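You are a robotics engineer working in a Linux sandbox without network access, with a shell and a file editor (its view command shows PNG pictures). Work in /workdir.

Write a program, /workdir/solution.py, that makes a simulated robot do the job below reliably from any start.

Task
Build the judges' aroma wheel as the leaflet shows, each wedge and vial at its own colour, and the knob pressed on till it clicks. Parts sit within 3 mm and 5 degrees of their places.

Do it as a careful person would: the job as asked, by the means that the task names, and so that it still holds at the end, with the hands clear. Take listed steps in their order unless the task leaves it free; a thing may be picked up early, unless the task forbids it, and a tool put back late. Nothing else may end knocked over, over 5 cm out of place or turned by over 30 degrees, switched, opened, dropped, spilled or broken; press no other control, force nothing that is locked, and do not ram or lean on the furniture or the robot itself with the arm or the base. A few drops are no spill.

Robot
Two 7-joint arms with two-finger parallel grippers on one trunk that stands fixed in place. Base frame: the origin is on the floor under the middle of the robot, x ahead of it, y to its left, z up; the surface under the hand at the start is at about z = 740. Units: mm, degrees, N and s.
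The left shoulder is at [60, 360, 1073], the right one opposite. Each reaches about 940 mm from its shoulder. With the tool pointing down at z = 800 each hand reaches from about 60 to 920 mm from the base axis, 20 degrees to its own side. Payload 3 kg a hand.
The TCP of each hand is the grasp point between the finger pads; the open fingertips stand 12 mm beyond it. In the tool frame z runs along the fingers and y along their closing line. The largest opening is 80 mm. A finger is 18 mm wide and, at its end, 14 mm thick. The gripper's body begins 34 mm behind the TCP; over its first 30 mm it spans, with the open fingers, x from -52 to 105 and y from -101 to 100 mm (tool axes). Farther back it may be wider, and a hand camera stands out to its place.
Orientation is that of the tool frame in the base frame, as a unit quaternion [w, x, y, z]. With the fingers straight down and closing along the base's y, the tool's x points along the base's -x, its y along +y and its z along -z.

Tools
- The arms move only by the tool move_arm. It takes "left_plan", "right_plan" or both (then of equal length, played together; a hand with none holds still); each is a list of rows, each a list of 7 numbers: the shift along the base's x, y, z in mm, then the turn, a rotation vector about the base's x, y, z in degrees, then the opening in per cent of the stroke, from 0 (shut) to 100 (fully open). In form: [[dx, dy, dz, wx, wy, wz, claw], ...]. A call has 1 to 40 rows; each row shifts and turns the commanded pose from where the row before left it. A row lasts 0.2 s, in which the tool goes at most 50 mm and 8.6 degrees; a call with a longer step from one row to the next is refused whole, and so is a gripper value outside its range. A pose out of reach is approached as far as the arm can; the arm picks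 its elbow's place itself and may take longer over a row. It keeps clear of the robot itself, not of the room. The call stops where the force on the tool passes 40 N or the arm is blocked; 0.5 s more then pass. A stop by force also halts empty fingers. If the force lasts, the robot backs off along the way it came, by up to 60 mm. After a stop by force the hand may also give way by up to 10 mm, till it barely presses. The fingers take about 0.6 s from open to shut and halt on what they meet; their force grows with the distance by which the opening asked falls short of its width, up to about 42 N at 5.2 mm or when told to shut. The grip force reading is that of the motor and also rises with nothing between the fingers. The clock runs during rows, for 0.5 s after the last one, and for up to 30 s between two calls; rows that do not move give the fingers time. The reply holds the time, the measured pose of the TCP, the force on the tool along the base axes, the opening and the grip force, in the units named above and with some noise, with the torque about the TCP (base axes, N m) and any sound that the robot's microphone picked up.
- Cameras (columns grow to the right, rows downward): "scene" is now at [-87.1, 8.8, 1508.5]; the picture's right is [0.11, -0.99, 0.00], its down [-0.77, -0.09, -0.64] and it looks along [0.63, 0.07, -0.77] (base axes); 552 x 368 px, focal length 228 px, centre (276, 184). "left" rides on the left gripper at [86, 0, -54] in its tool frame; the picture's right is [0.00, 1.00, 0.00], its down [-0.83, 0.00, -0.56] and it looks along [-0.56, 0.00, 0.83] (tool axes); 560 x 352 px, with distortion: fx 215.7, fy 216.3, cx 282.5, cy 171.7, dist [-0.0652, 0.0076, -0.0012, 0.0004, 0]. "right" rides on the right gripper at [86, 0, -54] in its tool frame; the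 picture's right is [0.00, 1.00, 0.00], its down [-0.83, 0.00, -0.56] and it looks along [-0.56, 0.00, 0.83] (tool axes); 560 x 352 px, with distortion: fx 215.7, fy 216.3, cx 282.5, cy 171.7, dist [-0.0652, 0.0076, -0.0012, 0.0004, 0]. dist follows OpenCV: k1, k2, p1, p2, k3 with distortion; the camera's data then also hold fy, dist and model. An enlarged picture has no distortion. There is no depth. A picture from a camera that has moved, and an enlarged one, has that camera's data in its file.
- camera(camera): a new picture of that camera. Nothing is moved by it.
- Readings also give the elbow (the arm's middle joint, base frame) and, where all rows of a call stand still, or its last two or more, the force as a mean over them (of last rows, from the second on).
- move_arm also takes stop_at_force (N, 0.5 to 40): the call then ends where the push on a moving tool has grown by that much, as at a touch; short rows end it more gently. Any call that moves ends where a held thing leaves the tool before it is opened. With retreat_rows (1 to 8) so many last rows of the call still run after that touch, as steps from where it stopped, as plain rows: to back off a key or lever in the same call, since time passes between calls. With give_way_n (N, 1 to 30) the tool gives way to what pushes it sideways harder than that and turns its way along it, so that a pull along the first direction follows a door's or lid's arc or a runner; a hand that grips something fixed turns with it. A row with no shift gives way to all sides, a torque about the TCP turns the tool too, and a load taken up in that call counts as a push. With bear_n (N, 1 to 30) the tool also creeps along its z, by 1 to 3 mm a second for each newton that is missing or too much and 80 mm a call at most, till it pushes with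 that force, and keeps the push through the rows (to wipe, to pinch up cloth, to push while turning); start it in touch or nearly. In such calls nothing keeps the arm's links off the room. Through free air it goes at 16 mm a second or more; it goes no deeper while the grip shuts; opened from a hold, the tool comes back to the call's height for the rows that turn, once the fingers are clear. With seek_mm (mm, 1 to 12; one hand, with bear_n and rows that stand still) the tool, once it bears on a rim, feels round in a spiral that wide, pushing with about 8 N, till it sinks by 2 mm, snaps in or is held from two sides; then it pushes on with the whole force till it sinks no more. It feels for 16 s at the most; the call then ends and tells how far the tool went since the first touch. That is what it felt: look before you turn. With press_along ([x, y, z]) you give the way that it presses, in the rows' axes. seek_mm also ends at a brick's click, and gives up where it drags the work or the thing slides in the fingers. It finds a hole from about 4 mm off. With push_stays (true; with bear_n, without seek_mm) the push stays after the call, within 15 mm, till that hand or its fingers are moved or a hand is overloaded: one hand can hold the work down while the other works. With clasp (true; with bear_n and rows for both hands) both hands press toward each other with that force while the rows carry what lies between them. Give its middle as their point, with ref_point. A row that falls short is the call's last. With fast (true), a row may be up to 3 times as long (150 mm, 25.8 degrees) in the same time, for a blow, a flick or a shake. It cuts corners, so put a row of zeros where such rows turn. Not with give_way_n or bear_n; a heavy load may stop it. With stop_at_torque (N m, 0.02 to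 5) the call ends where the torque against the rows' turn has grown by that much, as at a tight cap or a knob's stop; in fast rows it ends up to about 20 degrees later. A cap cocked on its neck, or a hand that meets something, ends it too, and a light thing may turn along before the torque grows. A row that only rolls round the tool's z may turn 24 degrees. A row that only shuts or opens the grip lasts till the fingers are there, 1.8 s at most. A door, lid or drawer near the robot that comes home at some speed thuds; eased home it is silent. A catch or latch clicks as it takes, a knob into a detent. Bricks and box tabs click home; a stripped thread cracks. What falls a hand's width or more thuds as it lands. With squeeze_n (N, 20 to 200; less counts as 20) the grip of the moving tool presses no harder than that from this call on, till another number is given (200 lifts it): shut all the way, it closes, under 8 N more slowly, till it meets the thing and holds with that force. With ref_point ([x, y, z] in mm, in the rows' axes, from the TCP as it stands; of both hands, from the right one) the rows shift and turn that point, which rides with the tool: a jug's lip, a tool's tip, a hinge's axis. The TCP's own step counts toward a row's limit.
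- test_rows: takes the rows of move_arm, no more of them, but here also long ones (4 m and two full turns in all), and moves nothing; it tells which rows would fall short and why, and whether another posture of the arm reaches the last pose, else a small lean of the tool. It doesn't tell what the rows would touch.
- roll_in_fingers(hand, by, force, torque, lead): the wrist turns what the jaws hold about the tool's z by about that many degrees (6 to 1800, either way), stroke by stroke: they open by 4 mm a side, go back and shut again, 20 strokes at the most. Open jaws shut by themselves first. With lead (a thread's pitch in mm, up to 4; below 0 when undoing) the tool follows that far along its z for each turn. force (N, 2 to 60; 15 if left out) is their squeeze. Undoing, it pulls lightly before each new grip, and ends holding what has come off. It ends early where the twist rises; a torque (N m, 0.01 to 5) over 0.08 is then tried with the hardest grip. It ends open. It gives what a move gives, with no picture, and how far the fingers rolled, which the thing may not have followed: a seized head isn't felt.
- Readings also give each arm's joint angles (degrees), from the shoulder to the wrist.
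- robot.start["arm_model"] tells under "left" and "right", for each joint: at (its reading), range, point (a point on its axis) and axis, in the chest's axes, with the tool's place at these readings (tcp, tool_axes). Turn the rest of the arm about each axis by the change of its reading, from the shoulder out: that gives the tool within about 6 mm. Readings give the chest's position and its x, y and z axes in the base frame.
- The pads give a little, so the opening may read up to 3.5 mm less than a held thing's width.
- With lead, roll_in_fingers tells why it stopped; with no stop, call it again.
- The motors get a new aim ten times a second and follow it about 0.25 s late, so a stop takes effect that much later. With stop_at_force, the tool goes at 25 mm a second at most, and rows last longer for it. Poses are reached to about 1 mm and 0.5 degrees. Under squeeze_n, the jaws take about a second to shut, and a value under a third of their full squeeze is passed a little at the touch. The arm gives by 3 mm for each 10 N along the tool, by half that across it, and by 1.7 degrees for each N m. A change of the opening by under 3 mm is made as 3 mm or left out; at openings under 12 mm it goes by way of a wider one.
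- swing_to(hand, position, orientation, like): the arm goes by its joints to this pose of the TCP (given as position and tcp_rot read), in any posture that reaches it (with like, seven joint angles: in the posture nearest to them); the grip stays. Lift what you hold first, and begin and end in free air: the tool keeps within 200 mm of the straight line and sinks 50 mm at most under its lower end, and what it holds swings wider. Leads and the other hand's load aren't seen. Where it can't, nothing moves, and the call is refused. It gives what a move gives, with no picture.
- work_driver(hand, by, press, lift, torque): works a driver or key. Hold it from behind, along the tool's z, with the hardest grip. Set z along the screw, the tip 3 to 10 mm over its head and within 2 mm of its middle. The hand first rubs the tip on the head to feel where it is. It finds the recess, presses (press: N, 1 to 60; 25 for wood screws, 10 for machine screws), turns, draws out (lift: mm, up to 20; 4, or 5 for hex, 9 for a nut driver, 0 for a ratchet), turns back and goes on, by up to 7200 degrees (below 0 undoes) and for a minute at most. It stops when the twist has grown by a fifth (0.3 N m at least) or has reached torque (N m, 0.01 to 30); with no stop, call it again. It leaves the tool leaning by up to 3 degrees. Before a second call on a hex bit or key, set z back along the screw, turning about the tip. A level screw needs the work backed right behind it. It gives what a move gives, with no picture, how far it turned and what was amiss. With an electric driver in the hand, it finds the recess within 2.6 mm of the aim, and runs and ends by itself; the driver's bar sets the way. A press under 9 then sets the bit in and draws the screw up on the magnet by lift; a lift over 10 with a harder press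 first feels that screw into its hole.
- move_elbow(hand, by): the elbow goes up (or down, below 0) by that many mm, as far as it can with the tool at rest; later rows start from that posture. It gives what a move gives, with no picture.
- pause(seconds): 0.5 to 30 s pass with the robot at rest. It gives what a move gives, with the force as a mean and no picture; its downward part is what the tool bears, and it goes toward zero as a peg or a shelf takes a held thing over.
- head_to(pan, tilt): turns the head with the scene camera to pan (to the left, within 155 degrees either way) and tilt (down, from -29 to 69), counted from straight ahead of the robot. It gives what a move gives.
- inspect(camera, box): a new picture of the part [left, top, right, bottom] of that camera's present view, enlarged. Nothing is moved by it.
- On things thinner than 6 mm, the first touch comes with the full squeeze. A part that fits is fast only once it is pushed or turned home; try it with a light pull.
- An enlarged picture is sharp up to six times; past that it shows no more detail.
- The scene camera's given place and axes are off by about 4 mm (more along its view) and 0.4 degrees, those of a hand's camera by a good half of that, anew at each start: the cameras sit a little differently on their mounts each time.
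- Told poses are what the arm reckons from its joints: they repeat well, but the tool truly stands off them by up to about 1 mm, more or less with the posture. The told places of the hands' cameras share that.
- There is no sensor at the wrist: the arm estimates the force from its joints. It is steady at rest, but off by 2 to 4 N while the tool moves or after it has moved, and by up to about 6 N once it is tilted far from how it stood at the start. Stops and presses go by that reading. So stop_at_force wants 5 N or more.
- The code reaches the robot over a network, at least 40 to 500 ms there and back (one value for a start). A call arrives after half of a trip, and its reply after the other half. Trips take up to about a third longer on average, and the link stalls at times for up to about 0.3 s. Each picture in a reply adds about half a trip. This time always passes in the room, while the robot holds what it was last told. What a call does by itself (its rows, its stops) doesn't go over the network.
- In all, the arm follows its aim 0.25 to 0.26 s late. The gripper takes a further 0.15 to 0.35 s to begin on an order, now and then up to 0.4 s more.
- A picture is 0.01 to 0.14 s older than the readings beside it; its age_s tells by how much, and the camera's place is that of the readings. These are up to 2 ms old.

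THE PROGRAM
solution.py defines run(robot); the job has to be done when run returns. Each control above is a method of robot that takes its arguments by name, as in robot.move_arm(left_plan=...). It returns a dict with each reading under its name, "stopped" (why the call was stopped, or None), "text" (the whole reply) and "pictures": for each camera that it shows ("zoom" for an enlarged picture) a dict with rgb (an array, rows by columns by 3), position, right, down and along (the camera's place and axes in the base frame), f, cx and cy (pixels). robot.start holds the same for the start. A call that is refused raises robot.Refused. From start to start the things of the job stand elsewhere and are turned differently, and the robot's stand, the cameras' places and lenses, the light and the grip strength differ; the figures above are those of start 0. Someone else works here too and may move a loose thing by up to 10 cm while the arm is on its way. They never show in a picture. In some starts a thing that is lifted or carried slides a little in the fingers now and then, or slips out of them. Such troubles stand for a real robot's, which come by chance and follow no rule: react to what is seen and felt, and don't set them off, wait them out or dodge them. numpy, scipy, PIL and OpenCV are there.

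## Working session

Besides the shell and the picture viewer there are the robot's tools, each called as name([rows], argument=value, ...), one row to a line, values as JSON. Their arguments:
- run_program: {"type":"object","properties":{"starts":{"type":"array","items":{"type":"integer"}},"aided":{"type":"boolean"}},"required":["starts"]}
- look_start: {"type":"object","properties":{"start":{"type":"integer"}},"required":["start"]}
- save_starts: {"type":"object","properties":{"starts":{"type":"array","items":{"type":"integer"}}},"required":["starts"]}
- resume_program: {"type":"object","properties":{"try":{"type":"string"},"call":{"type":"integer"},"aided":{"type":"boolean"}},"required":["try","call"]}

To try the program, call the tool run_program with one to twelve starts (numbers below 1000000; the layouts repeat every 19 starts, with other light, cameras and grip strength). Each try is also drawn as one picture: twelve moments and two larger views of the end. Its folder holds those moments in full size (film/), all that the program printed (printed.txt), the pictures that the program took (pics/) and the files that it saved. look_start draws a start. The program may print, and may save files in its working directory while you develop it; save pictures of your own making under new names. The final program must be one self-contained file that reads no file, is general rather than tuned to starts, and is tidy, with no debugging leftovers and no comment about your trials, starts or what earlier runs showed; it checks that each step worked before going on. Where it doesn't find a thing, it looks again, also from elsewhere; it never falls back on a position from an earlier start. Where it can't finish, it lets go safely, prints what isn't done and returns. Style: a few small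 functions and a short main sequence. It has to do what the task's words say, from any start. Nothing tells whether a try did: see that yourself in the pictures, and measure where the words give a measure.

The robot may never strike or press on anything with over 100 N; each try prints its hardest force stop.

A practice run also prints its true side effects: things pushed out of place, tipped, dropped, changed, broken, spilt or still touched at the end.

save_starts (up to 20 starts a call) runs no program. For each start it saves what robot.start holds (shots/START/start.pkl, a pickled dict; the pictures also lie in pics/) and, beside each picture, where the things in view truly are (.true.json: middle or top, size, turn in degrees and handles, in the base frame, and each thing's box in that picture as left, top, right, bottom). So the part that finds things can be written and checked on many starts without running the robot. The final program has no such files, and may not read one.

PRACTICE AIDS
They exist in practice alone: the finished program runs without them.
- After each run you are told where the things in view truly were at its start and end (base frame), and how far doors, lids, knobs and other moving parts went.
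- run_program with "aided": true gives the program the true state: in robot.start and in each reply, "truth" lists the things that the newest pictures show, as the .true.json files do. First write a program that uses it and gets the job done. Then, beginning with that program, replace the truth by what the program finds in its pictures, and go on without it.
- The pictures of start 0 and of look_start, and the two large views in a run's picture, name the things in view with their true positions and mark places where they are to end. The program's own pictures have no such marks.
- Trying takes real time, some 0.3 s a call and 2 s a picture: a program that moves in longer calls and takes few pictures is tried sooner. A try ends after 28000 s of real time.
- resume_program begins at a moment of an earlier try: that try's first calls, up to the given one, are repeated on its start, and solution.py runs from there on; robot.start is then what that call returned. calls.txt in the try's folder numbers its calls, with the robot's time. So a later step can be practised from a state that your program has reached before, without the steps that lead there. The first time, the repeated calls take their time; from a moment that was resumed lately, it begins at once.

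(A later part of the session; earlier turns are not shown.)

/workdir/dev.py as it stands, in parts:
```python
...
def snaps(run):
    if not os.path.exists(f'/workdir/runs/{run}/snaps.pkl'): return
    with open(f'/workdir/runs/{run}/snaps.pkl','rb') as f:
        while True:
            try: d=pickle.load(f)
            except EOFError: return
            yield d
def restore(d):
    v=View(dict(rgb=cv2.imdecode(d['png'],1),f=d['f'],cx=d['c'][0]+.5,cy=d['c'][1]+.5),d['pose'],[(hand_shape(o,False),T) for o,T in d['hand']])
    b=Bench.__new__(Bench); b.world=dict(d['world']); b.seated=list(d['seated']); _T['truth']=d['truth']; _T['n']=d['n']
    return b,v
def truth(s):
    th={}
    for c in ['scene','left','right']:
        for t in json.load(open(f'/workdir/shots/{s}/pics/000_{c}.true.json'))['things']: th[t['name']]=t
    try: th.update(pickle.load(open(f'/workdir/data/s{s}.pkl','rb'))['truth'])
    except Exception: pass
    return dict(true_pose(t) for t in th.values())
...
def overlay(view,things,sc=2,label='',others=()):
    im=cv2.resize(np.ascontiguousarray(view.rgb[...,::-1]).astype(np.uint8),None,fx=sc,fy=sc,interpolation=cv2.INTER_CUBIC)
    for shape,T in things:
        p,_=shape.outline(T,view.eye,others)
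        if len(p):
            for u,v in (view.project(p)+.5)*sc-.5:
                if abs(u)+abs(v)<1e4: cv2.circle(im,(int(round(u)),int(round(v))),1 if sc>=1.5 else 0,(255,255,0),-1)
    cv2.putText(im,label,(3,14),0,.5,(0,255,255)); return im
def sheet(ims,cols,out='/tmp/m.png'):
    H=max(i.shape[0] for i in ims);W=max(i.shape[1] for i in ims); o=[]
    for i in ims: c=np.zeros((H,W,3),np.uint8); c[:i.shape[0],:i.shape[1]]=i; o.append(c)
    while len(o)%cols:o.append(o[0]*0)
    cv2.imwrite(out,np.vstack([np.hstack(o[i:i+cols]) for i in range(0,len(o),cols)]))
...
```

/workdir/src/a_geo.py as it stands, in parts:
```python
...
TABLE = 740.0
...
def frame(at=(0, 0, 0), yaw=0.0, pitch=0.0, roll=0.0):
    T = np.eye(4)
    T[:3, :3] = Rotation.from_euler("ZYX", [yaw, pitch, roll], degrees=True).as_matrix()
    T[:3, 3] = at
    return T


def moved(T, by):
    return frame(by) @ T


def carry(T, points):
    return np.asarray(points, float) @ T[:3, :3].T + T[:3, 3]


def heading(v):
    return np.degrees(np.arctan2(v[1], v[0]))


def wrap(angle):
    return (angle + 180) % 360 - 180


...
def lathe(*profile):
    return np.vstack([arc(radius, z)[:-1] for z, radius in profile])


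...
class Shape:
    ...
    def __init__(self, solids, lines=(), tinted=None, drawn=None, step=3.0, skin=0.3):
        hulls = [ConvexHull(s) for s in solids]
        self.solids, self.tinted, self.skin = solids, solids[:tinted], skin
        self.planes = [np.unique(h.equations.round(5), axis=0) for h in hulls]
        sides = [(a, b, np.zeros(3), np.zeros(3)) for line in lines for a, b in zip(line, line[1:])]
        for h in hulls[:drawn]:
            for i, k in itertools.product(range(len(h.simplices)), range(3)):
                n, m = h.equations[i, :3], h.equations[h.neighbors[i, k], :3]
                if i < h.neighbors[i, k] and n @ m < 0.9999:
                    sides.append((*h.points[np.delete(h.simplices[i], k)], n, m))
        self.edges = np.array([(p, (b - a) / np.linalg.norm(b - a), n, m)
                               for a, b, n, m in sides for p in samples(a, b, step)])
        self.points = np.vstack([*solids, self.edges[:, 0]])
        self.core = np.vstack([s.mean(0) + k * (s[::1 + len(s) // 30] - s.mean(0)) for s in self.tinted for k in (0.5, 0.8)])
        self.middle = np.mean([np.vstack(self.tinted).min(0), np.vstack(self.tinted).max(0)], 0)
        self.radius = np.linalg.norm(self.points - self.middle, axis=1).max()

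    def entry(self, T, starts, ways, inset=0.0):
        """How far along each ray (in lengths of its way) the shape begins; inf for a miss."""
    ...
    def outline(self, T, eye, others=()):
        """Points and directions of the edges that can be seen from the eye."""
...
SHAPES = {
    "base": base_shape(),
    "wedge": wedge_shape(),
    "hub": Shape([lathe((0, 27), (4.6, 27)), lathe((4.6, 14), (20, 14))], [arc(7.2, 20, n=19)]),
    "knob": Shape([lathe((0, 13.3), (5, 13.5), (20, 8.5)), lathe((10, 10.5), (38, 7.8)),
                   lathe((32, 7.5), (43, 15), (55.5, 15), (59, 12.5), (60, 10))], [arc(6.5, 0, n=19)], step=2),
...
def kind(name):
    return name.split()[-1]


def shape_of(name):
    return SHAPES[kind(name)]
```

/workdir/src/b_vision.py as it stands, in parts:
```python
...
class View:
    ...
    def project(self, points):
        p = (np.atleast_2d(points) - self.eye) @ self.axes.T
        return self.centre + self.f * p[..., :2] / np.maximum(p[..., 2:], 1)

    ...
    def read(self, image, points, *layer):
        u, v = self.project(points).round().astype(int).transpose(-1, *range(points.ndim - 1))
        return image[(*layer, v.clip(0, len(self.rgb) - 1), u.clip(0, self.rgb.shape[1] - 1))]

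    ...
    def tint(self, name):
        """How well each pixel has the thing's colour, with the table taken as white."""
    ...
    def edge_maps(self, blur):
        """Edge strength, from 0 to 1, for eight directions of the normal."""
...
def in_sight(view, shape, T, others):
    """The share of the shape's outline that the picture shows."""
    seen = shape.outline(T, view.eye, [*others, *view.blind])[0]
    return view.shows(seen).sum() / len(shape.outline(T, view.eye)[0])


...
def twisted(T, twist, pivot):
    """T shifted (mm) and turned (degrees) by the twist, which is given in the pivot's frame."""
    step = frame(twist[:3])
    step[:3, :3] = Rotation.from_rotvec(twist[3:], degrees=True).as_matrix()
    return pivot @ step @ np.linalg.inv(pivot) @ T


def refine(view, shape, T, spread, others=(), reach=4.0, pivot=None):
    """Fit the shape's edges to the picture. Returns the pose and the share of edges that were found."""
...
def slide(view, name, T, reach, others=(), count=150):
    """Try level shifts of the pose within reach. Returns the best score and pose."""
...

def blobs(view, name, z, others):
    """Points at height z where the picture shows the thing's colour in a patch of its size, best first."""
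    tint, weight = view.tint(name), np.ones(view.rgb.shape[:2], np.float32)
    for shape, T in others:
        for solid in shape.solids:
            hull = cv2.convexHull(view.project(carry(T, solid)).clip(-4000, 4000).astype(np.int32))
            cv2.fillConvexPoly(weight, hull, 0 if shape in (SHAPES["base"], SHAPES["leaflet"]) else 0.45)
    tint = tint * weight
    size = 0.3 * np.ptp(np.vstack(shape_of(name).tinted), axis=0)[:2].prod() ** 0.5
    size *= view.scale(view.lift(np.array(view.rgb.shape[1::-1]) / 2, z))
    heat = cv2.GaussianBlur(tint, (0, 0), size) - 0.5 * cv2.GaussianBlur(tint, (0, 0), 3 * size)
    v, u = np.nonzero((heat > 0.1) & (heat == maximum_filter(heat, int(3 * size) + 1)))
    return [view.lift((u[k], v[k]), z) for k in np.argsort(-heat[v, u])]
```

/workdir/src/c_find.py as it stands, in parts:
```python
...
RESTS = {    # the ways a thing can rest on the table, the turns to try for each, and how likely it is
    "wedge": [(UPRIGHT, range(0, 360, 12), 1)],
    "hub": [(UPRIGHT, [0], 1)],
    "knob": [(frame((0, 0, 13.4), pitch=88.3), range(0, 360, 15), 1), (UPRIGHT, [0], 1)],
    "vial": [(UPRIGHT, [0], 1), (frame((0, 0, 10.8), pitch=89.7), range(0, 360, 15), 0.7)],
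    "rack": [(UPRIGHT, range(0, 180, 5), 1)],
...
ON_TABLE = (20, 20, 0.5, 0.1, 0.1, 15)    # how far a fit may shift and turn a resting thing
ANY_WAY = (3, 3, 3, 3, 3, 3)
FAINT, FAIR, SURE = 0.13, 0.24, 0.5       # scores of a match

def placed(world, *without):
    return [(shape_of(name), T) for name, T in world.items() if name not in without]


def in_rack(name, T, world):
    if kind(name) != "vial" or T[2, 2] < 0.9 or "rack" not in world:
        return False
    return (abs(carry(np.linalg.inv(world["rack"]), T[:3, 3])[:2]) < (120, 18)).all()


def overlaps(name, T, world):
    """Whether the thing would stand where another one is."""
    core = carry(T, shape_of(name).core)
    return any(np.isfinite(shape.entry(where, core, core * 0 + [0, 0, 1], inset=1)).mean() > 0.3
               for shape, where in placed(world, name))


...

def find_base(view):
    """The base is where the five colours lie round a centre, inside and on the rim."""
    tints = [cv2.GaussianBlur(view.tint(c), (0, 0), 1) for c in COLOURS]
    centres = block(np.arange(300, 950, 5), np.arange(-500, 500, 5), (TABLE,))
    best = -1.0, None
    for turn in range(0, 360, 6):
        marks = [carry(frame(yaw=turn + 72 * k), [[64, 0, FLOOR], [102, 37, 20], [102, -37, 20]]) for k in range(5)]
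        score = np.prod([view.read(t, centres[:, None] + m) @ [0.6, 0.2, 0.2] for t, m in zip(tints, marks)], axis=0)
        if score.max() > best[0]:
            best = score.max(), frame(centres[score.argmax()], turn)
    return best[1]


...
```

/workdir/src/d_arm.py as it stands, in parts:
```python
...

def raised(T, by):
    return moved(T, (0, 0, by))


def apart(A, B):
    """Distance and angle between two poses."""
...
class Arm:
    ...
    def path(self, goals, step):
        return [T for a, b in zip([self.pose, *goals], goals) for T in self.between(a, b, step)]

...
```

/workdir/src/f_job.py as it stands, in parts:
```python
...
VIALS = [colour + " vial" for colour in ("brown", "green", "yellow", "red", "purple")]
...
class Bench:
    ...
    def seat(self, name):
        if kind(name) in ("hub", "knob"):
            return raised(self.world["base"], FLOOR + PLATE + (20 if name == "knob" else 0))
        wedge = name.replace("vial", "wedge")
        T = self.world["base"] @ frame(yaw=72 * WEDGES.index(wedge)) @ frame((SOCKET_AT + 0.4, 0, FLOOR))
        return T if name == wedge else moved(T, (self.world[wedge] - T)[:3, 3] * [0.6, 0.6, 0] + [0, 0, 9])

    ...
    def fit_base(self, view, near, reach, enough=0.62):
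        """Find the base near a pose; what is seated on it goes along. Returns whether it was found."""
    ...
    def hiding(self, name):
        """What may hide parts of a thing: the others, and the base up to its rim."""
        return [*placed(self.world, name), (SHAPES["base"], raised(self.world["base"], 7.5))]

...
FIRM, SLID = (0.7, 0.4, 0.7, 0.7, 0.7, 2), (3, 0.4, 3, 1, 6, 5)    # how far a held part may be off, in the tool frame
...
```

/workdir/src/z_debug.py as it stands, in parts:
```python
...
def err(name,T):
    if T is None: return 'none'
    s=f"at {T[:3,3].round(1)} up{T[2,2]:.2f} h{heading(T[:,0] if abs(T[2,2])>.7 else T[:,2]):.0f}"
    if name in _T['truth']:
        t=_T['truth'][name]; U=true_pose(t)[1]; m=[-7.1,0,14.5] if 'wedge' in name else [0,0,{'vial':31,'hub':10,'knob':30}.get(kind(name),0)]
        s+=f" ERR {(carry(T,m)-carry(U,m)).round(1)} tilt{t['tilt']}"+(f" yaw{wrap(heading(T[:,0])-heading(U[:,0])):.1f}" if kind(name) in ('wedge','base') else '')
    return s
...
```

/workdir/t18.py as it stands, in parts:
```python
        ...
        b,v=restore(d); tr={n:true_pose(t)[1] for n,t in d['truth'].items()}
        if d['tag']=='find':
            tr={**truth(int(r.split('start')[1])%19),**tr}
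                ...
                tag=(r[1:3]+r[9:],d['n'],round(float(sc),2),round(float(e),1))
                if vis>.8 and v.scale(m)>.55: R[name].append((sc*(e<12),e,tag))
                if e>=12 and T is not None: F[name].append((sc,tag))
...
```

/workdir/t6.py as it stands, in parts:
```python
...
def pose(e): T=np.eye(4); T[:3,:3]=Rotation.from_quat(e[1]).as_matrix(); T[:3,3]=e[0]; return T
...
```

View /tmp/m.png

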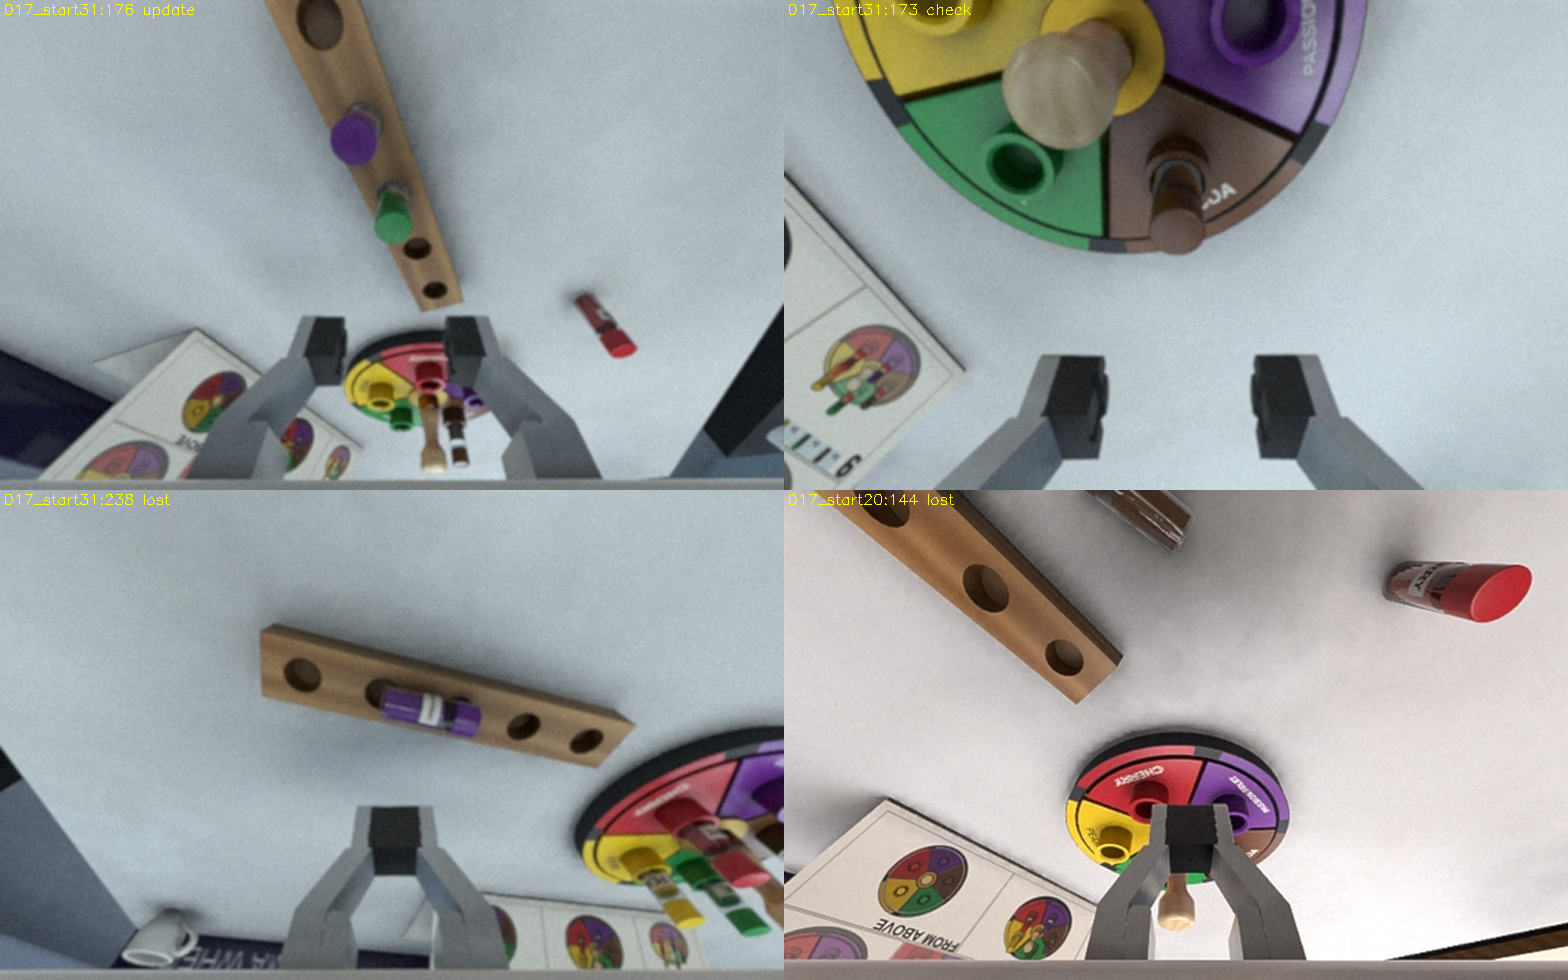

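```bash
cd /workdir && cat > t23.py <<'E'
from dev import *
import collections
def parts(view,name,T,others,spread):
    shape=shape_of(name); middle=carry(T,shape.middle)
    T2,found=refine(view,shape,T,spread,others,reach=2.5)
    points,ways=shape.outline(T2,view.eye,[*others,*view.blind])
    out = points[::2] + 5 * (points[::2] - middle) / np.linalg.norm(points[::2] - middle, axis=1)[:, None]
    out = out[np.isinf(shape.entry(T2, view.eye, out - view.eye))]
    core = carry(T2, shape.core)
    inner, outer = (view.read(view.tint(name), p).sum() / max(len(p), 1) for p in (core, out))
    bins = np.round(heading((view.project(points + 0.1 * ways) - view.project(points)).T) / 22.5 + 4).astype(int) % 8
    e=[view.read(view.edge_maps(b), points, bins).mean() for b in (1,2)]
    return found,inner,outer,*e,np.linalg.norm((T2-T)[:2,3]),in_sight(view,shape,T,others)
P=[];N=[]
for r in sorted(os.path.basename(p) for p in glob.glob('runs/01[67]_*')):
    for d in snaps(r):
        if d['tag']=='check' and 'vial' in d['args'][0]:
            b,v=restore(d); name=d['args'][0]; b.fit_base(v,b.world['base'],9)
            P.append(parts(v,name,b.seat(name),b.hiding(name),(3,3,.3,1,1,3)))
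            b.world[name]=b.seat(name)
            for o in VIALS:
                if o!=name and o not in b.seated and in_sight(v,shape_of(o),b.seat(o),b.hiding(o))>.5:
                    N.append(parts(v,o,b.seat(o),b.hiding(o),(3,3,.3,1,1,3)))
P=np.array(P);N=np.array(N); pickle.dump((P,N),open('/tmp/pn.pkl','wb'))
print('found inner outer e1 e2 off vis',len(P),len(N))
for q in (0,5,50,95,100): print(q,np.percentile(P,q,axis=0),np.percentile(N,q,axis=0))
for n,f in {'old':lambda a:a[:,0]*(a[:,1]-.5*a[:,2])*a[:,3],'noouter':lambda a:a[:,0]*a[:,1]*a[:,3],'e2':lambda a:a[:,0]*a[:,1]*a[:,4],'f':lambda a:a[:,0]*a[:,1]}.items():
    print(n,np.sort(f(P))[:6],np.sort(f(N))[::-1][:6],np.sort(f(N)[N[:,5]<2.7])[::-1][:3])
E
python t23.py | grep -v "^\[[0-9]* [0-9]*s"
```

```text
found inner outer e1 e2 off vis 86 81
0 [0.67 0.66 0.53 0.32 0.27 0.03 0.69] [0.2  0.   0.16 0.07 0.09 0.11 0.53]
5 [0.7  0.81 0.57 0.35 0.34 0.19 0.69] [0.22 0.2  0.54 0.08 0.09 0.3  0.65]
50 [0.82 0.99 0.8  0.44 0.41 0.67 0.69] [0.32 0.94 0.9  0.12 0.16 1.1  0.69]
95 [0.9  1.   0.86 0.51 0.5  1.27 0.7 ] [0.42 1.   0.98 0.2  0.23 2.5  0.7 ]
100 [0.91 1.   1.   0.54 0.51 1.93 0.7 ] [0.72 1.   1.   0.56 0.63 6.57 0.7 ]
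old [0.14 0.14 0.15 0.15 0.15 0.15] [0.2  0.16 0.16 0.03 0.03 0.03] [0.03 0.03 0.03]
noouter [0.23 0.23 0.24 0.25 0.25 0.25] [0.4  0.32 0.31 0.07 0.07 0.06] [0.07 0.07 0.06]
e2 [0.21 0.23 0.23 0.24 0.24 0.24] [0.45 0.36 0.34 0.08 0.08 0.08] [0.08 0.08 0.08]
f [0.53 0.54 0.56 0.59 0.59 0.61] [0.72 0.71 0.59 0.42 0.4  0.38] [0.42 0.4  0.38]
```

```bash
cd /workdir && python - <<'E'
def sub(f,a,b):
    s=open(f).read(); assert s.count(a)==1,(f,a,s.count(a)); open(f,'w').write(s.replace(a,b))
sub('src/a_geo.py','''        self.core = np.vstack([s.mean(0) + k * (s[::1 + len(s) // 30] - s.mean(0)) for s in self.tinted for k in (0.5, 0.8)])
''','''        inside = [np.vstack([s.mean(0) + k * (s[::1 + len(s) // 30] - s.mean(0)) for k in (0.5, 0.8)]) for s in solids]
        self.bulk, self.core = np.vstack(inside), np.vstack(inside[:tinted])
''')
s=open('src/c_find.py').read()
a=s.index('def overlaps'); b=s.index('def find_base')
s=s[:a]+'''def can_rest(name, T, world):
    """Whether the thing would neither stand where another one is nor float."""
    others = placed(world, name, "rack" if in_rack(name, T, world) else name)
    bulk, points = carry(T, shape_of(name).bulk), carry(T, shape_of(name).points)
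    buried = max(np.isfinite(shape.entry(where, bulk, bulk * 0 + [0, 0, 1], inset=1)).mean() for shape, where in others)
    gap = min(shape.entry(where, points, points * 0 - [0, 0, 1], inset=-6).min() for shape, where in others)
    return buried < 0.2 and (gap < 8 or abs(points[:, 2].min() - TABLE) < 7)


def match(view, name, T, others, reach, spread=ON_TABLE):
    """Fit the thing near the given pose. Returns the score and the pose."""
    T = slide(view, name, T, reach, others)[1]
    T, found = refine(view, shape_of(name), T, spread, others, reach=2.5)
    return found * slide(view, name, T, 0, others)[0] * min(in_sight(view, shape_of(name), T, others) / 0.55, 1) ** 2, T


def guesses(view, name, world, rest, turns, level):
    """Rough poses for the thing at each patch of its colour, resting in one way at one level."""
    shape, others = shape_of(name), placed(world, name)
    middle, reach = carry(rest, shape.middle), 0.45 * shape.radius
    spots = [at - [0, 0, middle[2]] for at in blobs(view, name, level + middle[2], others, level > TABLE)]
    for spot in [at for at in spots if (abs(at - world["base"][:3, 3]) < (500, 800, 99)).all()][:4]:
        poses = [frame(spot, turn) @ moved(rest, -middle * [1, 1, 0]) for turn in turns]
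        trials = sorted((slide(view, name, T, reach, count=60) for T in poses), key=lambda t: -t[0])
        yield from (slide(view, name, T, reach, others)[1] for _, T in trials[:4])


def search(view, name, world):
    """The best pose for the thing on the table or in the rack, and its score."""
    best = 0.0, None
    for rest, turns, odds in RESTS[kind(name)]:
        for T in guesses(view, name, world, rest, turns, TABLE):
            score, T = match(view, name, raised(T, 5 * in_rack(name, T, world)), placed(world, name), 8)
            if odds * score > best[0] and can_rest(name, T, world):
                best = odds * score, T
            if best[0] > SURE:
                return best
    return best


def search_piled(view, name, world):
    """The best pose for a part that has fallen onto other things, and its score."""
    others, fits = placed(world, name), [(0.0, None)]
    poses = [T for rest, turns, _ in RESTS[kind(name)] for level in (TABLE + 12, TABLE + 26)
             for T in guesses(view, name, world, rest, turns, level)]
    trials = [slide(view, name, twisted(T, [0, 0, 0, *lean, 0], frame(carry(T, shape_of(name).middle))), 8, others)
              for T in poses for lean in ((0, 0), (18, 0), (-18, 0), (0, 18), (0, -18))]
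    for _, T in sorted(trials, key=lambda t: -t[0])[:20]:
        score, T = match(view, name, match(view, name, T, others, 0, PILED)[1], others, 0, PILED)
        if can_rest(name, T, world):
            fits.append((0.85 * score, T))
    return max(fits, key=lambda f: f[0])


'''+s[b:]
s=s.replace('ANY_WAY = (3, 3, 3, 3, 3, 3)','PILED = (10, 10, 5, 8, 8, 15)').replace('FAINT, FAIR, SURE = 0.13,','FAINT, FAIR, SURE = 0.08,')
open('src/c_find.py','w').write(s)
sub('src/b_vision.py','def blobs(view, name, z, others):','def blobs(view, name, z, others, piled):')
sub('src/b_vision.py','0 if shape in (SHAPES["base"], SHAPES["leaflet"]) else 0.45)','0 if shape is SHAPES["leaflet"] else 1 if piled else 0 if shape is SHAPES["base"] else 0.45)')
sub('src/d_arm.py','''def raised(T, by):
    return moved(T, (0, 0, by))


''','')
sub('src/a_geo.py','''def carry(T''','''def raised(T, by):
    return moved(T, (0, 0, by))


def carry(T''')
E
cat > t19.py <<'E'
# show search results for run:n:name triples
from dev import *
ims=[]
for a in sys.argv[1:]:
    r,n,name=a.split(':')
    for d in snaps(r):
        if d['n']==int(n):
            b,v=restore(d); b.world.pop(name,0)
            for f in (search,search_piled):
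                t=time.time(); sc,T=f(v,name,b.world); print(a,f.__name__,round(sc,2),err(name,T),'%.1fs'%(time.time()-t))
                if T is None: continue
                im=overlay(v,[(shape_of(name),T)],3,a)
                c=(v.project(carry(T,shape_of(name).middle))[0]*3).astype(int).clip(150,np.array(im.shape[1::-1])-150)
                im=im[c[1]-150:c[1]+150,c[0]-150:c[0]+150].copy(); cv2.putText(im,f'{r[4:]}:{n} {f.__name__[7:]} {sc:.2f}',(3,14),0,.5,(0,255,255)); ims.append(im)
sheet(ims,4)
E
grep -a "find purple vial" runs/017_start31/log.txt | cut -c1-120; python t19.py "017_start31:238:purple vial" "017_start31:246:purple vial" "017_start31:176:green vial"
```

```text
[11 11s 28r] find purple vial 0.37 at [ 593.9 -407.6  745. ] up1.00 h0 ERR [ -1.1 -15.6  -0. ] tilt0
[182 359s 475r] find purple vial 0.39 at [ 593.6 -407.5  745. ] up1.00 h0 ERR [ -1.4 -15.5  -0. ] tilt0
[246 489s 772r] find purple vial 0.17 at [ 571.7 -343.5  740. ] up1.00 h0 ERR [-22.3  17.5  -2. ] tilt90
[251 494s 782r] find purple vial 0.17 at [ 571.7 -343.4  740. ] up1.00 h0 ERR [-22.3  17.6  -2. ] tilt90
[254 504s 788r] find purple vial 0.13 at [ 569.6 -321.1  740. ] up1.00 h-0 ERR [-24.4  39.9  -2. ] tilt90
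[256 507s 792r] find purple vial 0.15 at [552.3 -60.2 750.8] up0.01 h78 ERR [-35.4 331.1 -22. ] tilt90
[261 516s 803r] find purple vial 0.21 at [ 568.7 -293.4  740. ] up1.00 h0 ERR [-25.3  67.6  -2. ] tilt90
[263 520s 808r] find purple vial 0.13 at [537.5 -17.5 740. ] up1.00 h0 ERR [-56.5 343.5  -2. ] tilt90
[267 527s 818r] find purple vial 0.14 at [ 587.5 -318.6  745. ] up1.00 h0 ERR [-6.5 42.4  3. ] tilt90
[270 532s 824r] find purple vial 0.14 at [ 586.6 -347.3  745. ] up1.00 h1 ERR [-7.4 13.7  3. ] tilt90
[274 540s 833r] find purple vial 0.14 at [555.8 -29.1 740. ] up1.00 h-1 ERR [-38.2 331.9  -2. ] tilt90
[277 544s 838r] find purple vial 0.00 none
[283 548s 849r] find purple vial 0.16 at [ 571.7 -343.4  740. ] up1.00 h0 ERR [-22.3  17.6  -2. ] tilt90
017_start31:238:purple vial search 0.08 at [ 579.8 -349.4  745. ] up1.00 h1 ERR [-14.2  11.6   3. ] tilt90 0.7s
017_start31:238:purple vial search_piled 0.25 at [ 595.2 -390.8  765. ] up0.08 h92 ERR [ 0.4  1.1 -5.5] tilt90 2.4s
017_start31:246:purple vial search 0.22 at [ 613.7 -418.5  750.8] up0.01 h90 ERR [ 19.6 -26.5 -22. ] tilt90 0.8s
017_start31:246:purple vial search_piled 0.25 at [ 616.5 -416.9  748.5] up0.26 h107 ERR [ 13.5 -27.3 -16.4] tilt90 2.4s
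017_start31:246:purple vial search 0.11 at [911.  708.8 740. ] up1.00 h-1 ERR [ 317.  1069.8   -2. ] tilt90 0.6s
017_start31:246:purple vial search_piled 0.0 none 2.3s
017_start31:176:green vial search 0.18 at [ 594.3 -341.   745. ] up1.00 h1 ERR [-0.7 -1.  -0. ] tilt0 0.5s
017_start31:176:green vial search_piled 0.22 at [680.3 -92.  752.2] up0.99 h-1 ERR [ 84.7 244.2   7. ] tilt0 2.0s
```

View /tmp/m.png

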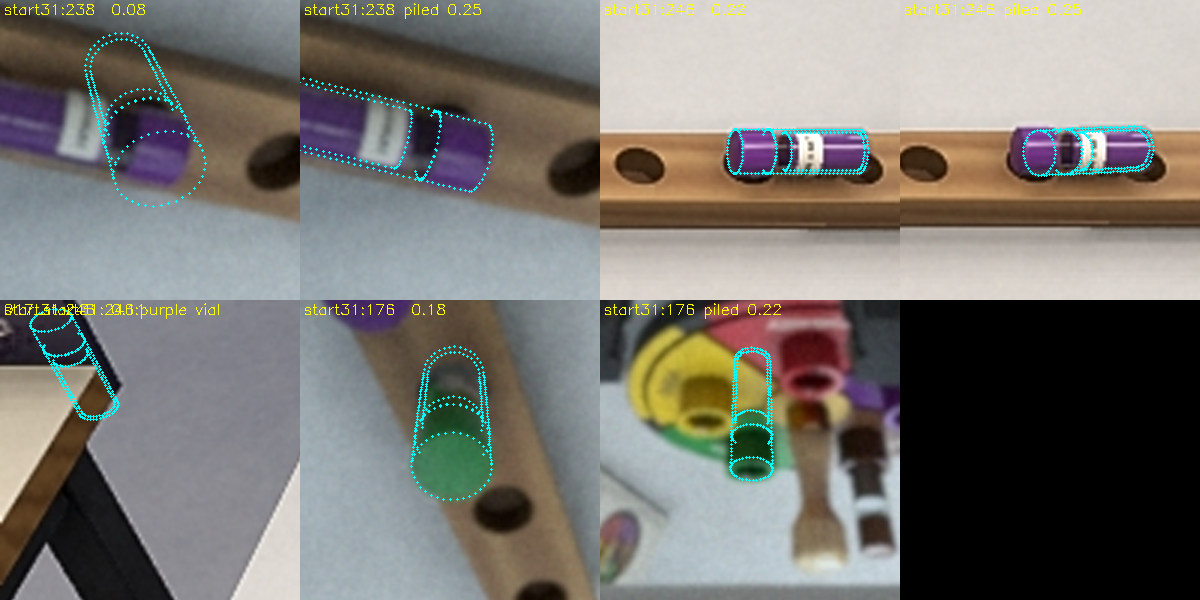

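```bash
cd /workdir && cat > sub.py <<'E'
def sub(f,a,b):
    f='/workdir/src/'+[x for x in __import__('os').listdir('/workdir/src') if x.startswith(f)][0]
    s=open(f).read(); assert s.count(a)==1,(f,a,s.count(a)); open(f,'w').write(s.replace(a,b))
E
python - <<'E'
from sub import sub
sub('a','''    The first `tinted` solids carry its colour, the first `drawn` show their edges, and its `skin` is clear.
''','''    The first `tinted` solids and the `dyed` points carry its colour, the first `drawn` solids show their edges,
    and it is clear to the depth of its `skin`.
''')
sub('a','tinted=None, drawn=None, step=3.0, skin=0.3):','tinted=None, dyed=(), drawn=None, step=3.0, skin=0.3):')
sub('a','np.vstack(inside[:tinted])\n','np.vstack([*inside[:tinted], *dyed])\n')
sub('a','tinted=1, step=2, skin=2.2)','tinted=1, dyed=lathe((7, 5), (16, 5))[::2], step=2, skin=2.2)')
sub('b','''        core = carry(T, shape.core[::1 + 2 * len(shape.core) // count])
''','''        core = carry(T, shape.core[::1 + 2 * len(shape.core) // count])
        for other, where in others:
            core = core[other.entry(where, view.eye, core - view.eye, other.skin) > 1]
''')
sub('c','PILED = (10, 10, 5, 8, 8, 15)','PILED = (10, 10, 2, 8, 8, 15)')
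sub('c','for level in (TABLE + 12, TABLE + 26)','for level in TABLE + np.array([12, 23, 34])')
E
python t19.py "017_start31:238:purple vial" "017_start31:176:green vial"; python t18.py '017_*' update 5 vial > /tmp/a.txt & python t18.py '017_*' find 3 vial >/tmp/b.txt; wait; cat /tmp/a.txt /tmp/b.txt
```

```text
017_start31:238:purple vial search 0.08 at [ 579.8 -349.4  745. ] up1.00 h1 ERR [-14.2  11.6   3. ] tilt90 0.8s
017_start31:238:purple vial search_piled 0.22 at [ 593.6 -392.   769.1] up0.05 h92 ERR [-1.2 -0.1 -2.2] tilt90 3.7s
017_start31:176:green vial search 0.18 at [ 594.3 -341.   745. ] up1.00 h1 ERR [-0.7 -1.  -0. ] tilt0 0.4s
017_start31:176:green vial search_piled 0.2 at [ 601.5 -312.3  759.4] up0.86 h-5 ERR [ 3.1 12.2 10. ] tilt0 2.6s
green vial    n=5 med 0.29 low ('1732', 186, 0.24, 0.4) ('1720', 184, 0.27, 0.3) ('1719', 150, 0.29, 1.4) | false ('1726', 61, 0.12, 675.6) ('1720', 30, 0.11, 618.8) ('1729', 73, 0.11, 730.7)
red vial      n=10 med 0.37 low ('1733', 30, 0.19, 15.1) ('1732', 186, 0.24, 1.5) ('1719', 150, 0.29, 1.3) | false ('1729', 73, 0.31, 251.6) ('1733', 30, 0.19, 15.1) ('1729', 134, 0.18, 59.1)
yellow vial   n=9 med 0.41 low ('1731', 117, 0.4, 0.8) ('1734', 165, 0.4, 0.2) ('1720', 109, 0.4, 0.2) | false ('1735', 44, 0.12, 564.0) ('1736', 56, 0.11, 667.0) ('1734', 91, 0.08, 317.2)
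brown vial    n=3 med 0.24 low ('1733', 160, 0.21, 0.8) ('1722', 106, 0.24, 3.6) ('1733', 30, 0.37, 1.2) | false ('1729', 73, 0.39, 21.0) ('1719', 76, 0.14, 461.0) ('1732', 112, 0.09, 532.4)
purple vial   n=8 med 0.37 low ('1728', 219, 0.27, 0.4) ('1731', 117, 0.28, 0.6) ('1722', 106, 0.32, 0.8) | false ('1732', 112, 0.38, 43.3) ('1733', 86, 0.31, 47.5) ('1722', 29, 0.12, 583.8)Traceback (most recent call last):
  File "/workdir/t18.py", line 15, in <module>
    off=(b.world['base']-tr['base'])[:3,3]; tr={n:moved(T,off) for n,T in tr.items()}
                         ~~^^^^^^^^
KeyError: 'base'
```

```bash
cd /workdir && python - <<'E'
from dev import *
print([s for s in range(19) if 'base' not in truth(s)])
E
cat > t24.py <<'E'
from dev import *
ims=[]
for a in sys.argv[1:]:
    r,n,name=a.split(':')
    for d in snaps(r):
        if d['n']==int(n):
            b,v=restore(d); sc,T=search(v,name,b.world); print(a,sc,err(name,T))
            if T is None: continue
            im=overlay(v,[(shape_of(name),T)],3,a)
            c=(v.project(carry(T,shape_of(name).middle))[0]*3).astype(int).clip(150,np.array(im.shape[1::-1])-150)
            ims.append(im[c[1]-150:c[1]+150,c[0]-150:c[0]+150])
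sheet(ims,4)
E
python t24.py "017_start29:73:red vial" "017_start29:73:brown vial" "017_start33:30:red vial" "017_start32:112:purple vial" "017_start33:86:purple vial" "017_start33:160:brown vial" "017_start22:106:brown vial" "017_start32:186:green vial"
```

```text
[13]
017_start29:73:red vial 0.3132993375774425 at [ 683.  -346.2  750.8] up0.01 h101 ERR [251.3 -42.8 -20.1] tilt0
017_start29:73:brown vial 0.39469734 at [ 644.9 -342.6  740. ] up1.00 h-0 ERR [  3.9 -20.6  -0. ] tilt0
017_start33:30:red vial 0.1934502 at [ 491.7 -303.9  740. ] up1.00 h0 ERR [-11.3  10.1  -0. ] tilt0
017_start32:112:purple vial 0.37803856 at [ 449.1 -342.6  750.8] up0.01 h67 ERR [ -5.6 -16.2 -20.1] tilt0
017_start33:86:purple vial 0.30829027 at [ 375.3 -448.6  750.8] up0.01 h73 ERR [-11.5 -42.  -20. ] tilt0
017_start33:160:brown vial 0.21283062 at [ 617.6 -355.6  740. ] up1.00 h-0 ERR [-0.4 -0.6  0. ] tilt0
017_start22:106:brown vial 0.2404684 at [ 622.1 -257.4  740. ] up1.00 h-1 ERR [ 1.1 -3.4 -0. ] tilt0
017_start32:186:green vial 0.2412935 at [ 661.4 -246.1  740. ] up1.00 h-1 ERR [ 0.4 -0.1 -0. ] tilt0
```

View /tmp/m.png

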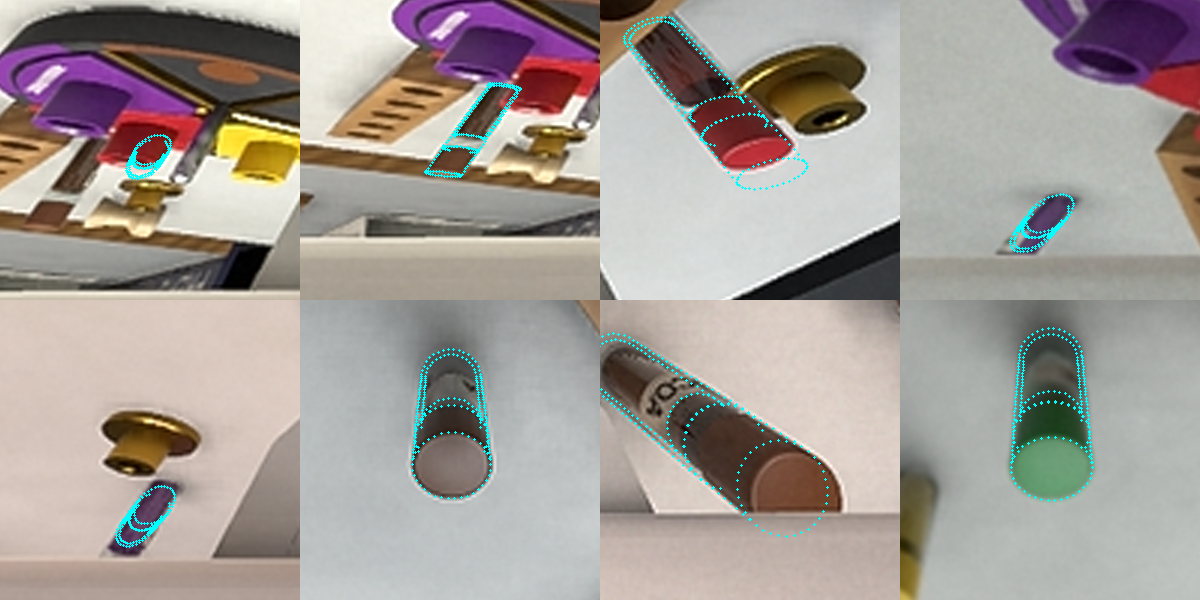

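```bash
cd /workdir && python - <<'E'
from sub import sub
sub('c','''    for spot in [at for at in spots if (abs(at - world["base"][:3, 3]) < (500, 800, 99)).all()][:4]:
''','''    for spot in [at for at in spots if view.eye[2] - at[2] > 0.48 * np.linalg.norm(view.eye - at)][:4]:
''')
E
sed -i "s/if d\['tag'\]=='find':\$/if d['tag']=='find':\n            if int(r.split('start')[1])%19==13: continue/" t18.py; sed -i 's/if vis>.8 and v.scale(m)>.55:/if vis>.8 and v.scale(m)>.55 and v.eye[2]-m[2]>.5*np.linalg.norm(v.eye-m):/; s/e<12/e<18/; s/e>=12/e>=18/' t18.py
python t18.py '017_*' update 3  > /tmp/a.txt & python t18.py '017_*' find 1 vial knob >/tmp/b.txt; wait; cat /tmp/a.txt; echo; cat /tmp/b.txt
```

```text
yellow wedge  n=3 med 0.54 low ('1719', 47, 0.49, 2.0) ('1736', 56, 0.54, 0.7) ('1735', 44, 0.58, 0.7) | false ('1733', 30, 0.04, 632.3) ('1722', 29, 0.03, 614.4) ('1732', 33, 0.03, 621.9)
green wedge   n=7 med 0.43 low ('1719', 47, 0.36, 1.1) ('1734', 61, 0.39, 1.0) ('1726', 61, 0.41, 1.2) | false ('1731', 14, 0.03, 24.0) ('1733', 30, 0.03, 803.1)
brown vial    n=10 med 0.28 low ('1719', 92, 0.24, 1.3) ('1732', 172, 0.26, 0.4) ('1736', 149, 0.27, 0.7) | false ('1726', 88, 0.18, 472.3) ('1720', 78, 0.14, 468.7) ('1722', 76, 0.13, 439.8)
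green vial    n=6 med 0.32 low ('1734', 150, 0.28, 0.4) ('1735', 182, 0.29, 0.8) ('1733', 30, 0.31, 1.2) | false ('1722', 120, 0.13, 76.0) ('1726', 61, 0.12, 675.6) ('1732', 81, 0.12, 670.2)
hub           n=7 med 0.53 low ('1732', 128, 0.43, 0.9) ('1733', 100, 0.45, 1.4) ('1729', 30, 0.49, 1.3) | false ('1733', 30, 0.07, 324.0) ('1735', 44, 0.02, 854.9) ('1735', 94, 0.01, 681.5)
knob          n=13 med 0.48 low ('1734', 106, 0.3, 1.2) ('1735', 138, 0.33, 0.3) ('1719', 92, 0.35, 1.4) | false ('1735', 44, 0.13, 626.4) ('1733', 100, 0.12, 411.1) ('1732', 128, 0.11, 213.7)
red vial      n=14 med 0.33 low ('1728', 202, 0.18, 0.7) ('1732', 172, 0.28, 0.7) ('1732', 214, 0.28, 0.8) | false ('1729', 30, 0.13, 288.7) ('1731', 42, 0.13, 291.0) ('1722', 120, 0.12, 18.4)
purple vial   n=8 med 0.31 low ('1734', 197, 0.22, 1.0) ('1722', 163, 0.25, 1.3) ('1736', 191, 0.3, 1.1) | false ('1734', 106, 0.14, 57.5) ('1731', 14, 0.11, 700.6) ('1731', 132, 0.1, 99.0)
rack          n=10 med 0.62 low ('1731', 176, 0.4, 1.4) ('1729', 197, 0.56, 2.3) ('1733', 188, 0.59, 0.9) | false ('1734', 150, 0.18, 52.3) ('1733', 100, 0.06, 96.0) ('1719', 92, 0.04, 40.1)
red wedge     n=6 med 0.52 low ('1732', 33, 0.37, 0.8) ('1731', 42, 0.51, 0.4) ('1729', 30, 0.52, 1.9) | false
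brown wedge   n=10 med 0.46 low ('1731', 14, 0.37, 0.6) ('1728', 13, 0.4, 1.1) ('1731', 87, 0.42, 1.0) | false ('1726', 14, 0.01, 34.1)
yellow vial   n=12 med 0.43 low ('1732', 128, 0.34, 0.3) ('1729', 197, 0.38, 0.9) ('1732', 172, 0.41, 1.0) | false ('1735', 44, 0.12, 564.0) ('1719', 92, 0.11, 308.9) ('1736', 56, 0.11, 667.0)
purple wedge  n=5 med 0.53 low ('1726', 14, 0.5, 0.8) ('1734', 14, 0.5, 0.7) ('1736', 22, 0.53, 1.1) | false

brown vial    n=11 med 0.41 low ('1720', 153, 0.24, 33.5) ('1720', 11, 0.25, 2.0) ('1728', 10, 0.28, 3.7) | false ('1720', 153, 0.24, 33.5) ('1719', 11, 0.14, 427.9) ('1733', 11, 0.14, 508.7)
green vial    n=11 med 0.37 low ('1722', 11, 0.16, 8.5) ('1728', 10, 0.26, 2.1) ('1719', 11, 0.35, 0.8) | false ('1728', 10, 0.16, 628.4) ('1720', 11, 0.16, 610.1) ('1719', 11, 0.15, 723.0)
yellow vial   n=14 med 0.47 low ('1734', 11, 0.4, 3.9) ('1729', 11, 0.43, 4.2) ('1719', 11, 0.44, 2.1) | false ('1726', 11, 0.17, 527.5) ('1735', 11, 0.17, 564.7) ('1735', 58, 0.15, 566.8)
red vial      n=15 med 0.36 low ('1733', 11, 0.26, 0.8) ('1728', 10, 0.28, 2.1) ('1736', 11, 0.29, 2.8) | false ('1735', 58, 0.02, 1110.6) ('1735', 11, 0.01, 1118.1) ('1731', 182, 0.01, 43.8)
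purple vial   n=19 med 0.34 low ('1728', 10, 0.24, 19.3) ('1731', 256, 0.05, 22.0) ('1731', 270, 0.14, 30.5) | false ('1728', 10, 0.24, 19.3) ('1734', 11, 0.15, 776.7) ('1729', 11, 0.14, 813.9)
knob          n=12 med 0.44 low ('1736', 11, 0.11, 341.6) ('1719', 11, 0.39, 1.2) ('1722', 11, 0.41, 5.2) | false ('1720', 11, 0.15, 617.1) ('1736', 11, 0.15, 1229.3) ('1735', 11, 0.13, 1198.9)
```

```bash
cd /workdir && cat > t25.py <<'E'
from dev import *
import collections
R=collections.defaultdict(list)
def hsv(v):
    light = v.rgb.sum(2); grey = np.ptp(v.rgb, axis=2) < 0.12 * light
    white = np.median(v.rgb[grey & (light >= np.percentile(light[grey], 70))], axis=0)
    return cv2.cvtColor(cv2.GaussianBlur(v.rgb, (0, 0), 0.8) / white.astype(np.float32), cv2.COLOR_RGB2HSV)
for r in sorted(os.path.basename(p) for p in glob.glob('runs/017_*')):
    for d in snaps(r):
        if d['tag']=='update' and 'vial' in d['args'][0]:
            b,v=restore(d); name=d['args'][0]; sc,T=match(v,name,b.world[name],b.hiding(name),20)
            if T[2,3]<743:
                c=carry(T,shape_of(name).core); t=v.read(v.tint(name),c); H=v.read(hsv(v),c[-36:])
                R[name].append((t[:-36].mean(),t[-36:].mean(),*np.median(np.c_[wrap(H[:,0]),H[:,1:]],0)))
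for n,l in R.items(): print(n); print(np.array(l).T)
E
python t25.py
```

```text
brown vial
[[ 0.94  0.62  0.97  0.98  0.99  0.85  1.    1.    0.71  0.86  0.86]
 [ 0.1   0.06  0.06  0.17  0.08  0.21  0.12  0.1   0.11  0.13  0.24]
 [28.26 27.87 31.51 27.45 35.59 29.55 23.33 35.7  28.33 33.17 27.77]
 [ 0.1   0.05  0.12  0.11  0.09  0.16  0.06  0.1   0.08  0.12  0.14]
 [ 0.4   0.44  0.39  0.43  0.41  0.38  0.48  0.39  0.42  0.4   0.38]]
green vial
[[  1.     0.97   0.99   1.     1.     1.     1.     1.     1.     1.  ]
 [  0.15   0.44   0.08   0.14   0.33   0.06   0.26   0.21   0.24   0.17]
 [ 68.93 123.31  48.78  95.92 110.44  56.97  92.58 104.47  94.71  87.98]
 [  0.1    0.11   0.15   0.12   0.09   0.12   0.11   0.12   0.12   0.1 ]
 [  0.44   0.39   0.4    0.42   0.47   0.45   0.4    0.38   0.45   0.4 ]]
yellow vial
[[ 1.    1.    1.    1.    1.    1.    1.    1.    1.    1.    1.    1.  ]
 [ 0.96  0.81  1.    1.    0.47  0.92  0.97  0.74  0.9   0.92  0.98  0.78]
 [42.64 40.55 43.08 43.84 35.24 42.64 45.05 42.44 42.05 41.37 42.63 41.13]
 [ 0.25  0.2   0.35  0.28  0.59  0.26  0.25  0.16  0.24  0.28  0.24  0.17]
 [ 0.65  0.55  0.61  0.57  0.44  0.59  0.59  0.51  0.5   0.58  0.53  0.48]]
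red vial
[[ 1.    1.    1.    1.    1.    1.    1.    1.    1.    1.  ]
 [ 0.32  0.23  0.27  0.2   0.17  0.31  0.21  0.29  0.63  0.3 ]
 [19.79 17.38  4.86 22.   22.21 12.13 16.68 15.03  3.18 15.52]
 [ 0.19  0.11  0.1   0.11  0.13  0.1   0.13  0.12  0.14  0.13]
 [ 0.44  0.41  0.47  0.52  0.45  0.49  0.42  0.46  0.55  0.46]]
purple vial
[[  1.     1.     1.     1.     1.     1.     1.     1.     1.     1.  ]
 [  0.36   0.21   0.15   0.11   0.14   0.42   0.14   0.35   0.14   0.52]
 [-69.81 -80.22  -1.59   5.9  -53.65 -70.17 -25.08 -80.73 -10.84 -78.18]
 [  0.1    0.09   0.07   0.09   0.07   0.09   0.08   0.06   0.06   0.14]
 [  0.39   0.45   0.54   0.45   0.48   0.45   0.45   0.48   0.54   0.45]]
```

```bash
cd /workdir && grep -ah "\] camera" runs/01[67]*/log.txt | awk '{print $NF}' | sort | uniq -c | tr '\n' ';'; echo; python - <<'E'
import re,glob,numpy as np
for f in sorted(glob.glob('/workdir/runs/01[67]*/log.txt')):
    name=''
    for l in open(f,errors='ignore'):
        m=re.search(r'\] plan (.*) (left|right)',l)
        if m: name=m[1]
        m=re.search(r'\] (held|SLID) \[(.*?)\] \[(.*?)\].*ERR \[(.*?)\]',l)
        if m:
            s,t,e=(np.array(x.split(),float) for x in m.groups()[1:])
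            if abs(t[:3]).max()>2 or abs(t[3:5]).max()>3 or abs(e).max()>1.8 or s.max()<70: print(f[14:25],l[:6],name,m[1],s[0],s.max(),t,e,l[l.index('tilt'):].strip())
E
```

```text
      1 0.88;      1 0.90;      1 0.91;      4 0.92;      9 0.93;      9 0.94;      8 0.95;      6 0.96;      1 0.97;
016_start2/ [66 12 green wedge held 61.8 61.8 [-0.1 -0.2  0.4 -0.1 -0.2  0.4] [-0.5  0.9 -1. ] tilt0 yaw-0.6
016_start4/ [20 36 purple wedge held 64.4 64.4 [ 0.1 -0.5 -0.7  0.6  0.3  2.2] [-1.   1.6  0.6] tilt1 yaw2.9
016_start5/ [67 12 green wedge held 69.1 69.1 [ 0.2  0.2  0.1 -0.2 -0.   0.6] [ 0.5  0.3 -0.5] tilt0 yaw-1.0
016_start6/ [21 37 purple wedge held 68.9 68.9 [-0.2 -0.2  0.1  0.3  0.1 -0.9] [0.1 0.4 0.2] tilt0 yaw0.9
017_start20 [205 3 yellow vial SLID 76.2 88.5 [ 1.3  0.   6.1  0.9  0.4 -0.1] [-1.1  0.4  1.7] tilt1
017_start26 [96 18 brown wedge SLID 62.9 65.4 [-0.  -0.2 -0.5  1.1 -0.1  0.3] [0.3 1.1 0.5] tilt0 yaw0.1
017_start28 [85 15 brown wedge held 82.2 82.2 [-0.1  0.1 -0.8 -0.1  0.2 -0.1] [-0.  -1.9  0.1] tilt0 yaw0.2
017_start28 [130 2 knob SLID 70.0 93.3 [ 3.3 -0.2 -0.9 -0.  -2.   0.5] [-0.   0.3  0.2] tilt0
017_start31 [33 60 purple wedge SLID 44.8 78.7 [-0.7 -0.   2.2  0.4  0.4 -4.9] [-0.1  0.5 -0.3] tilt0 yaw0.3
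```

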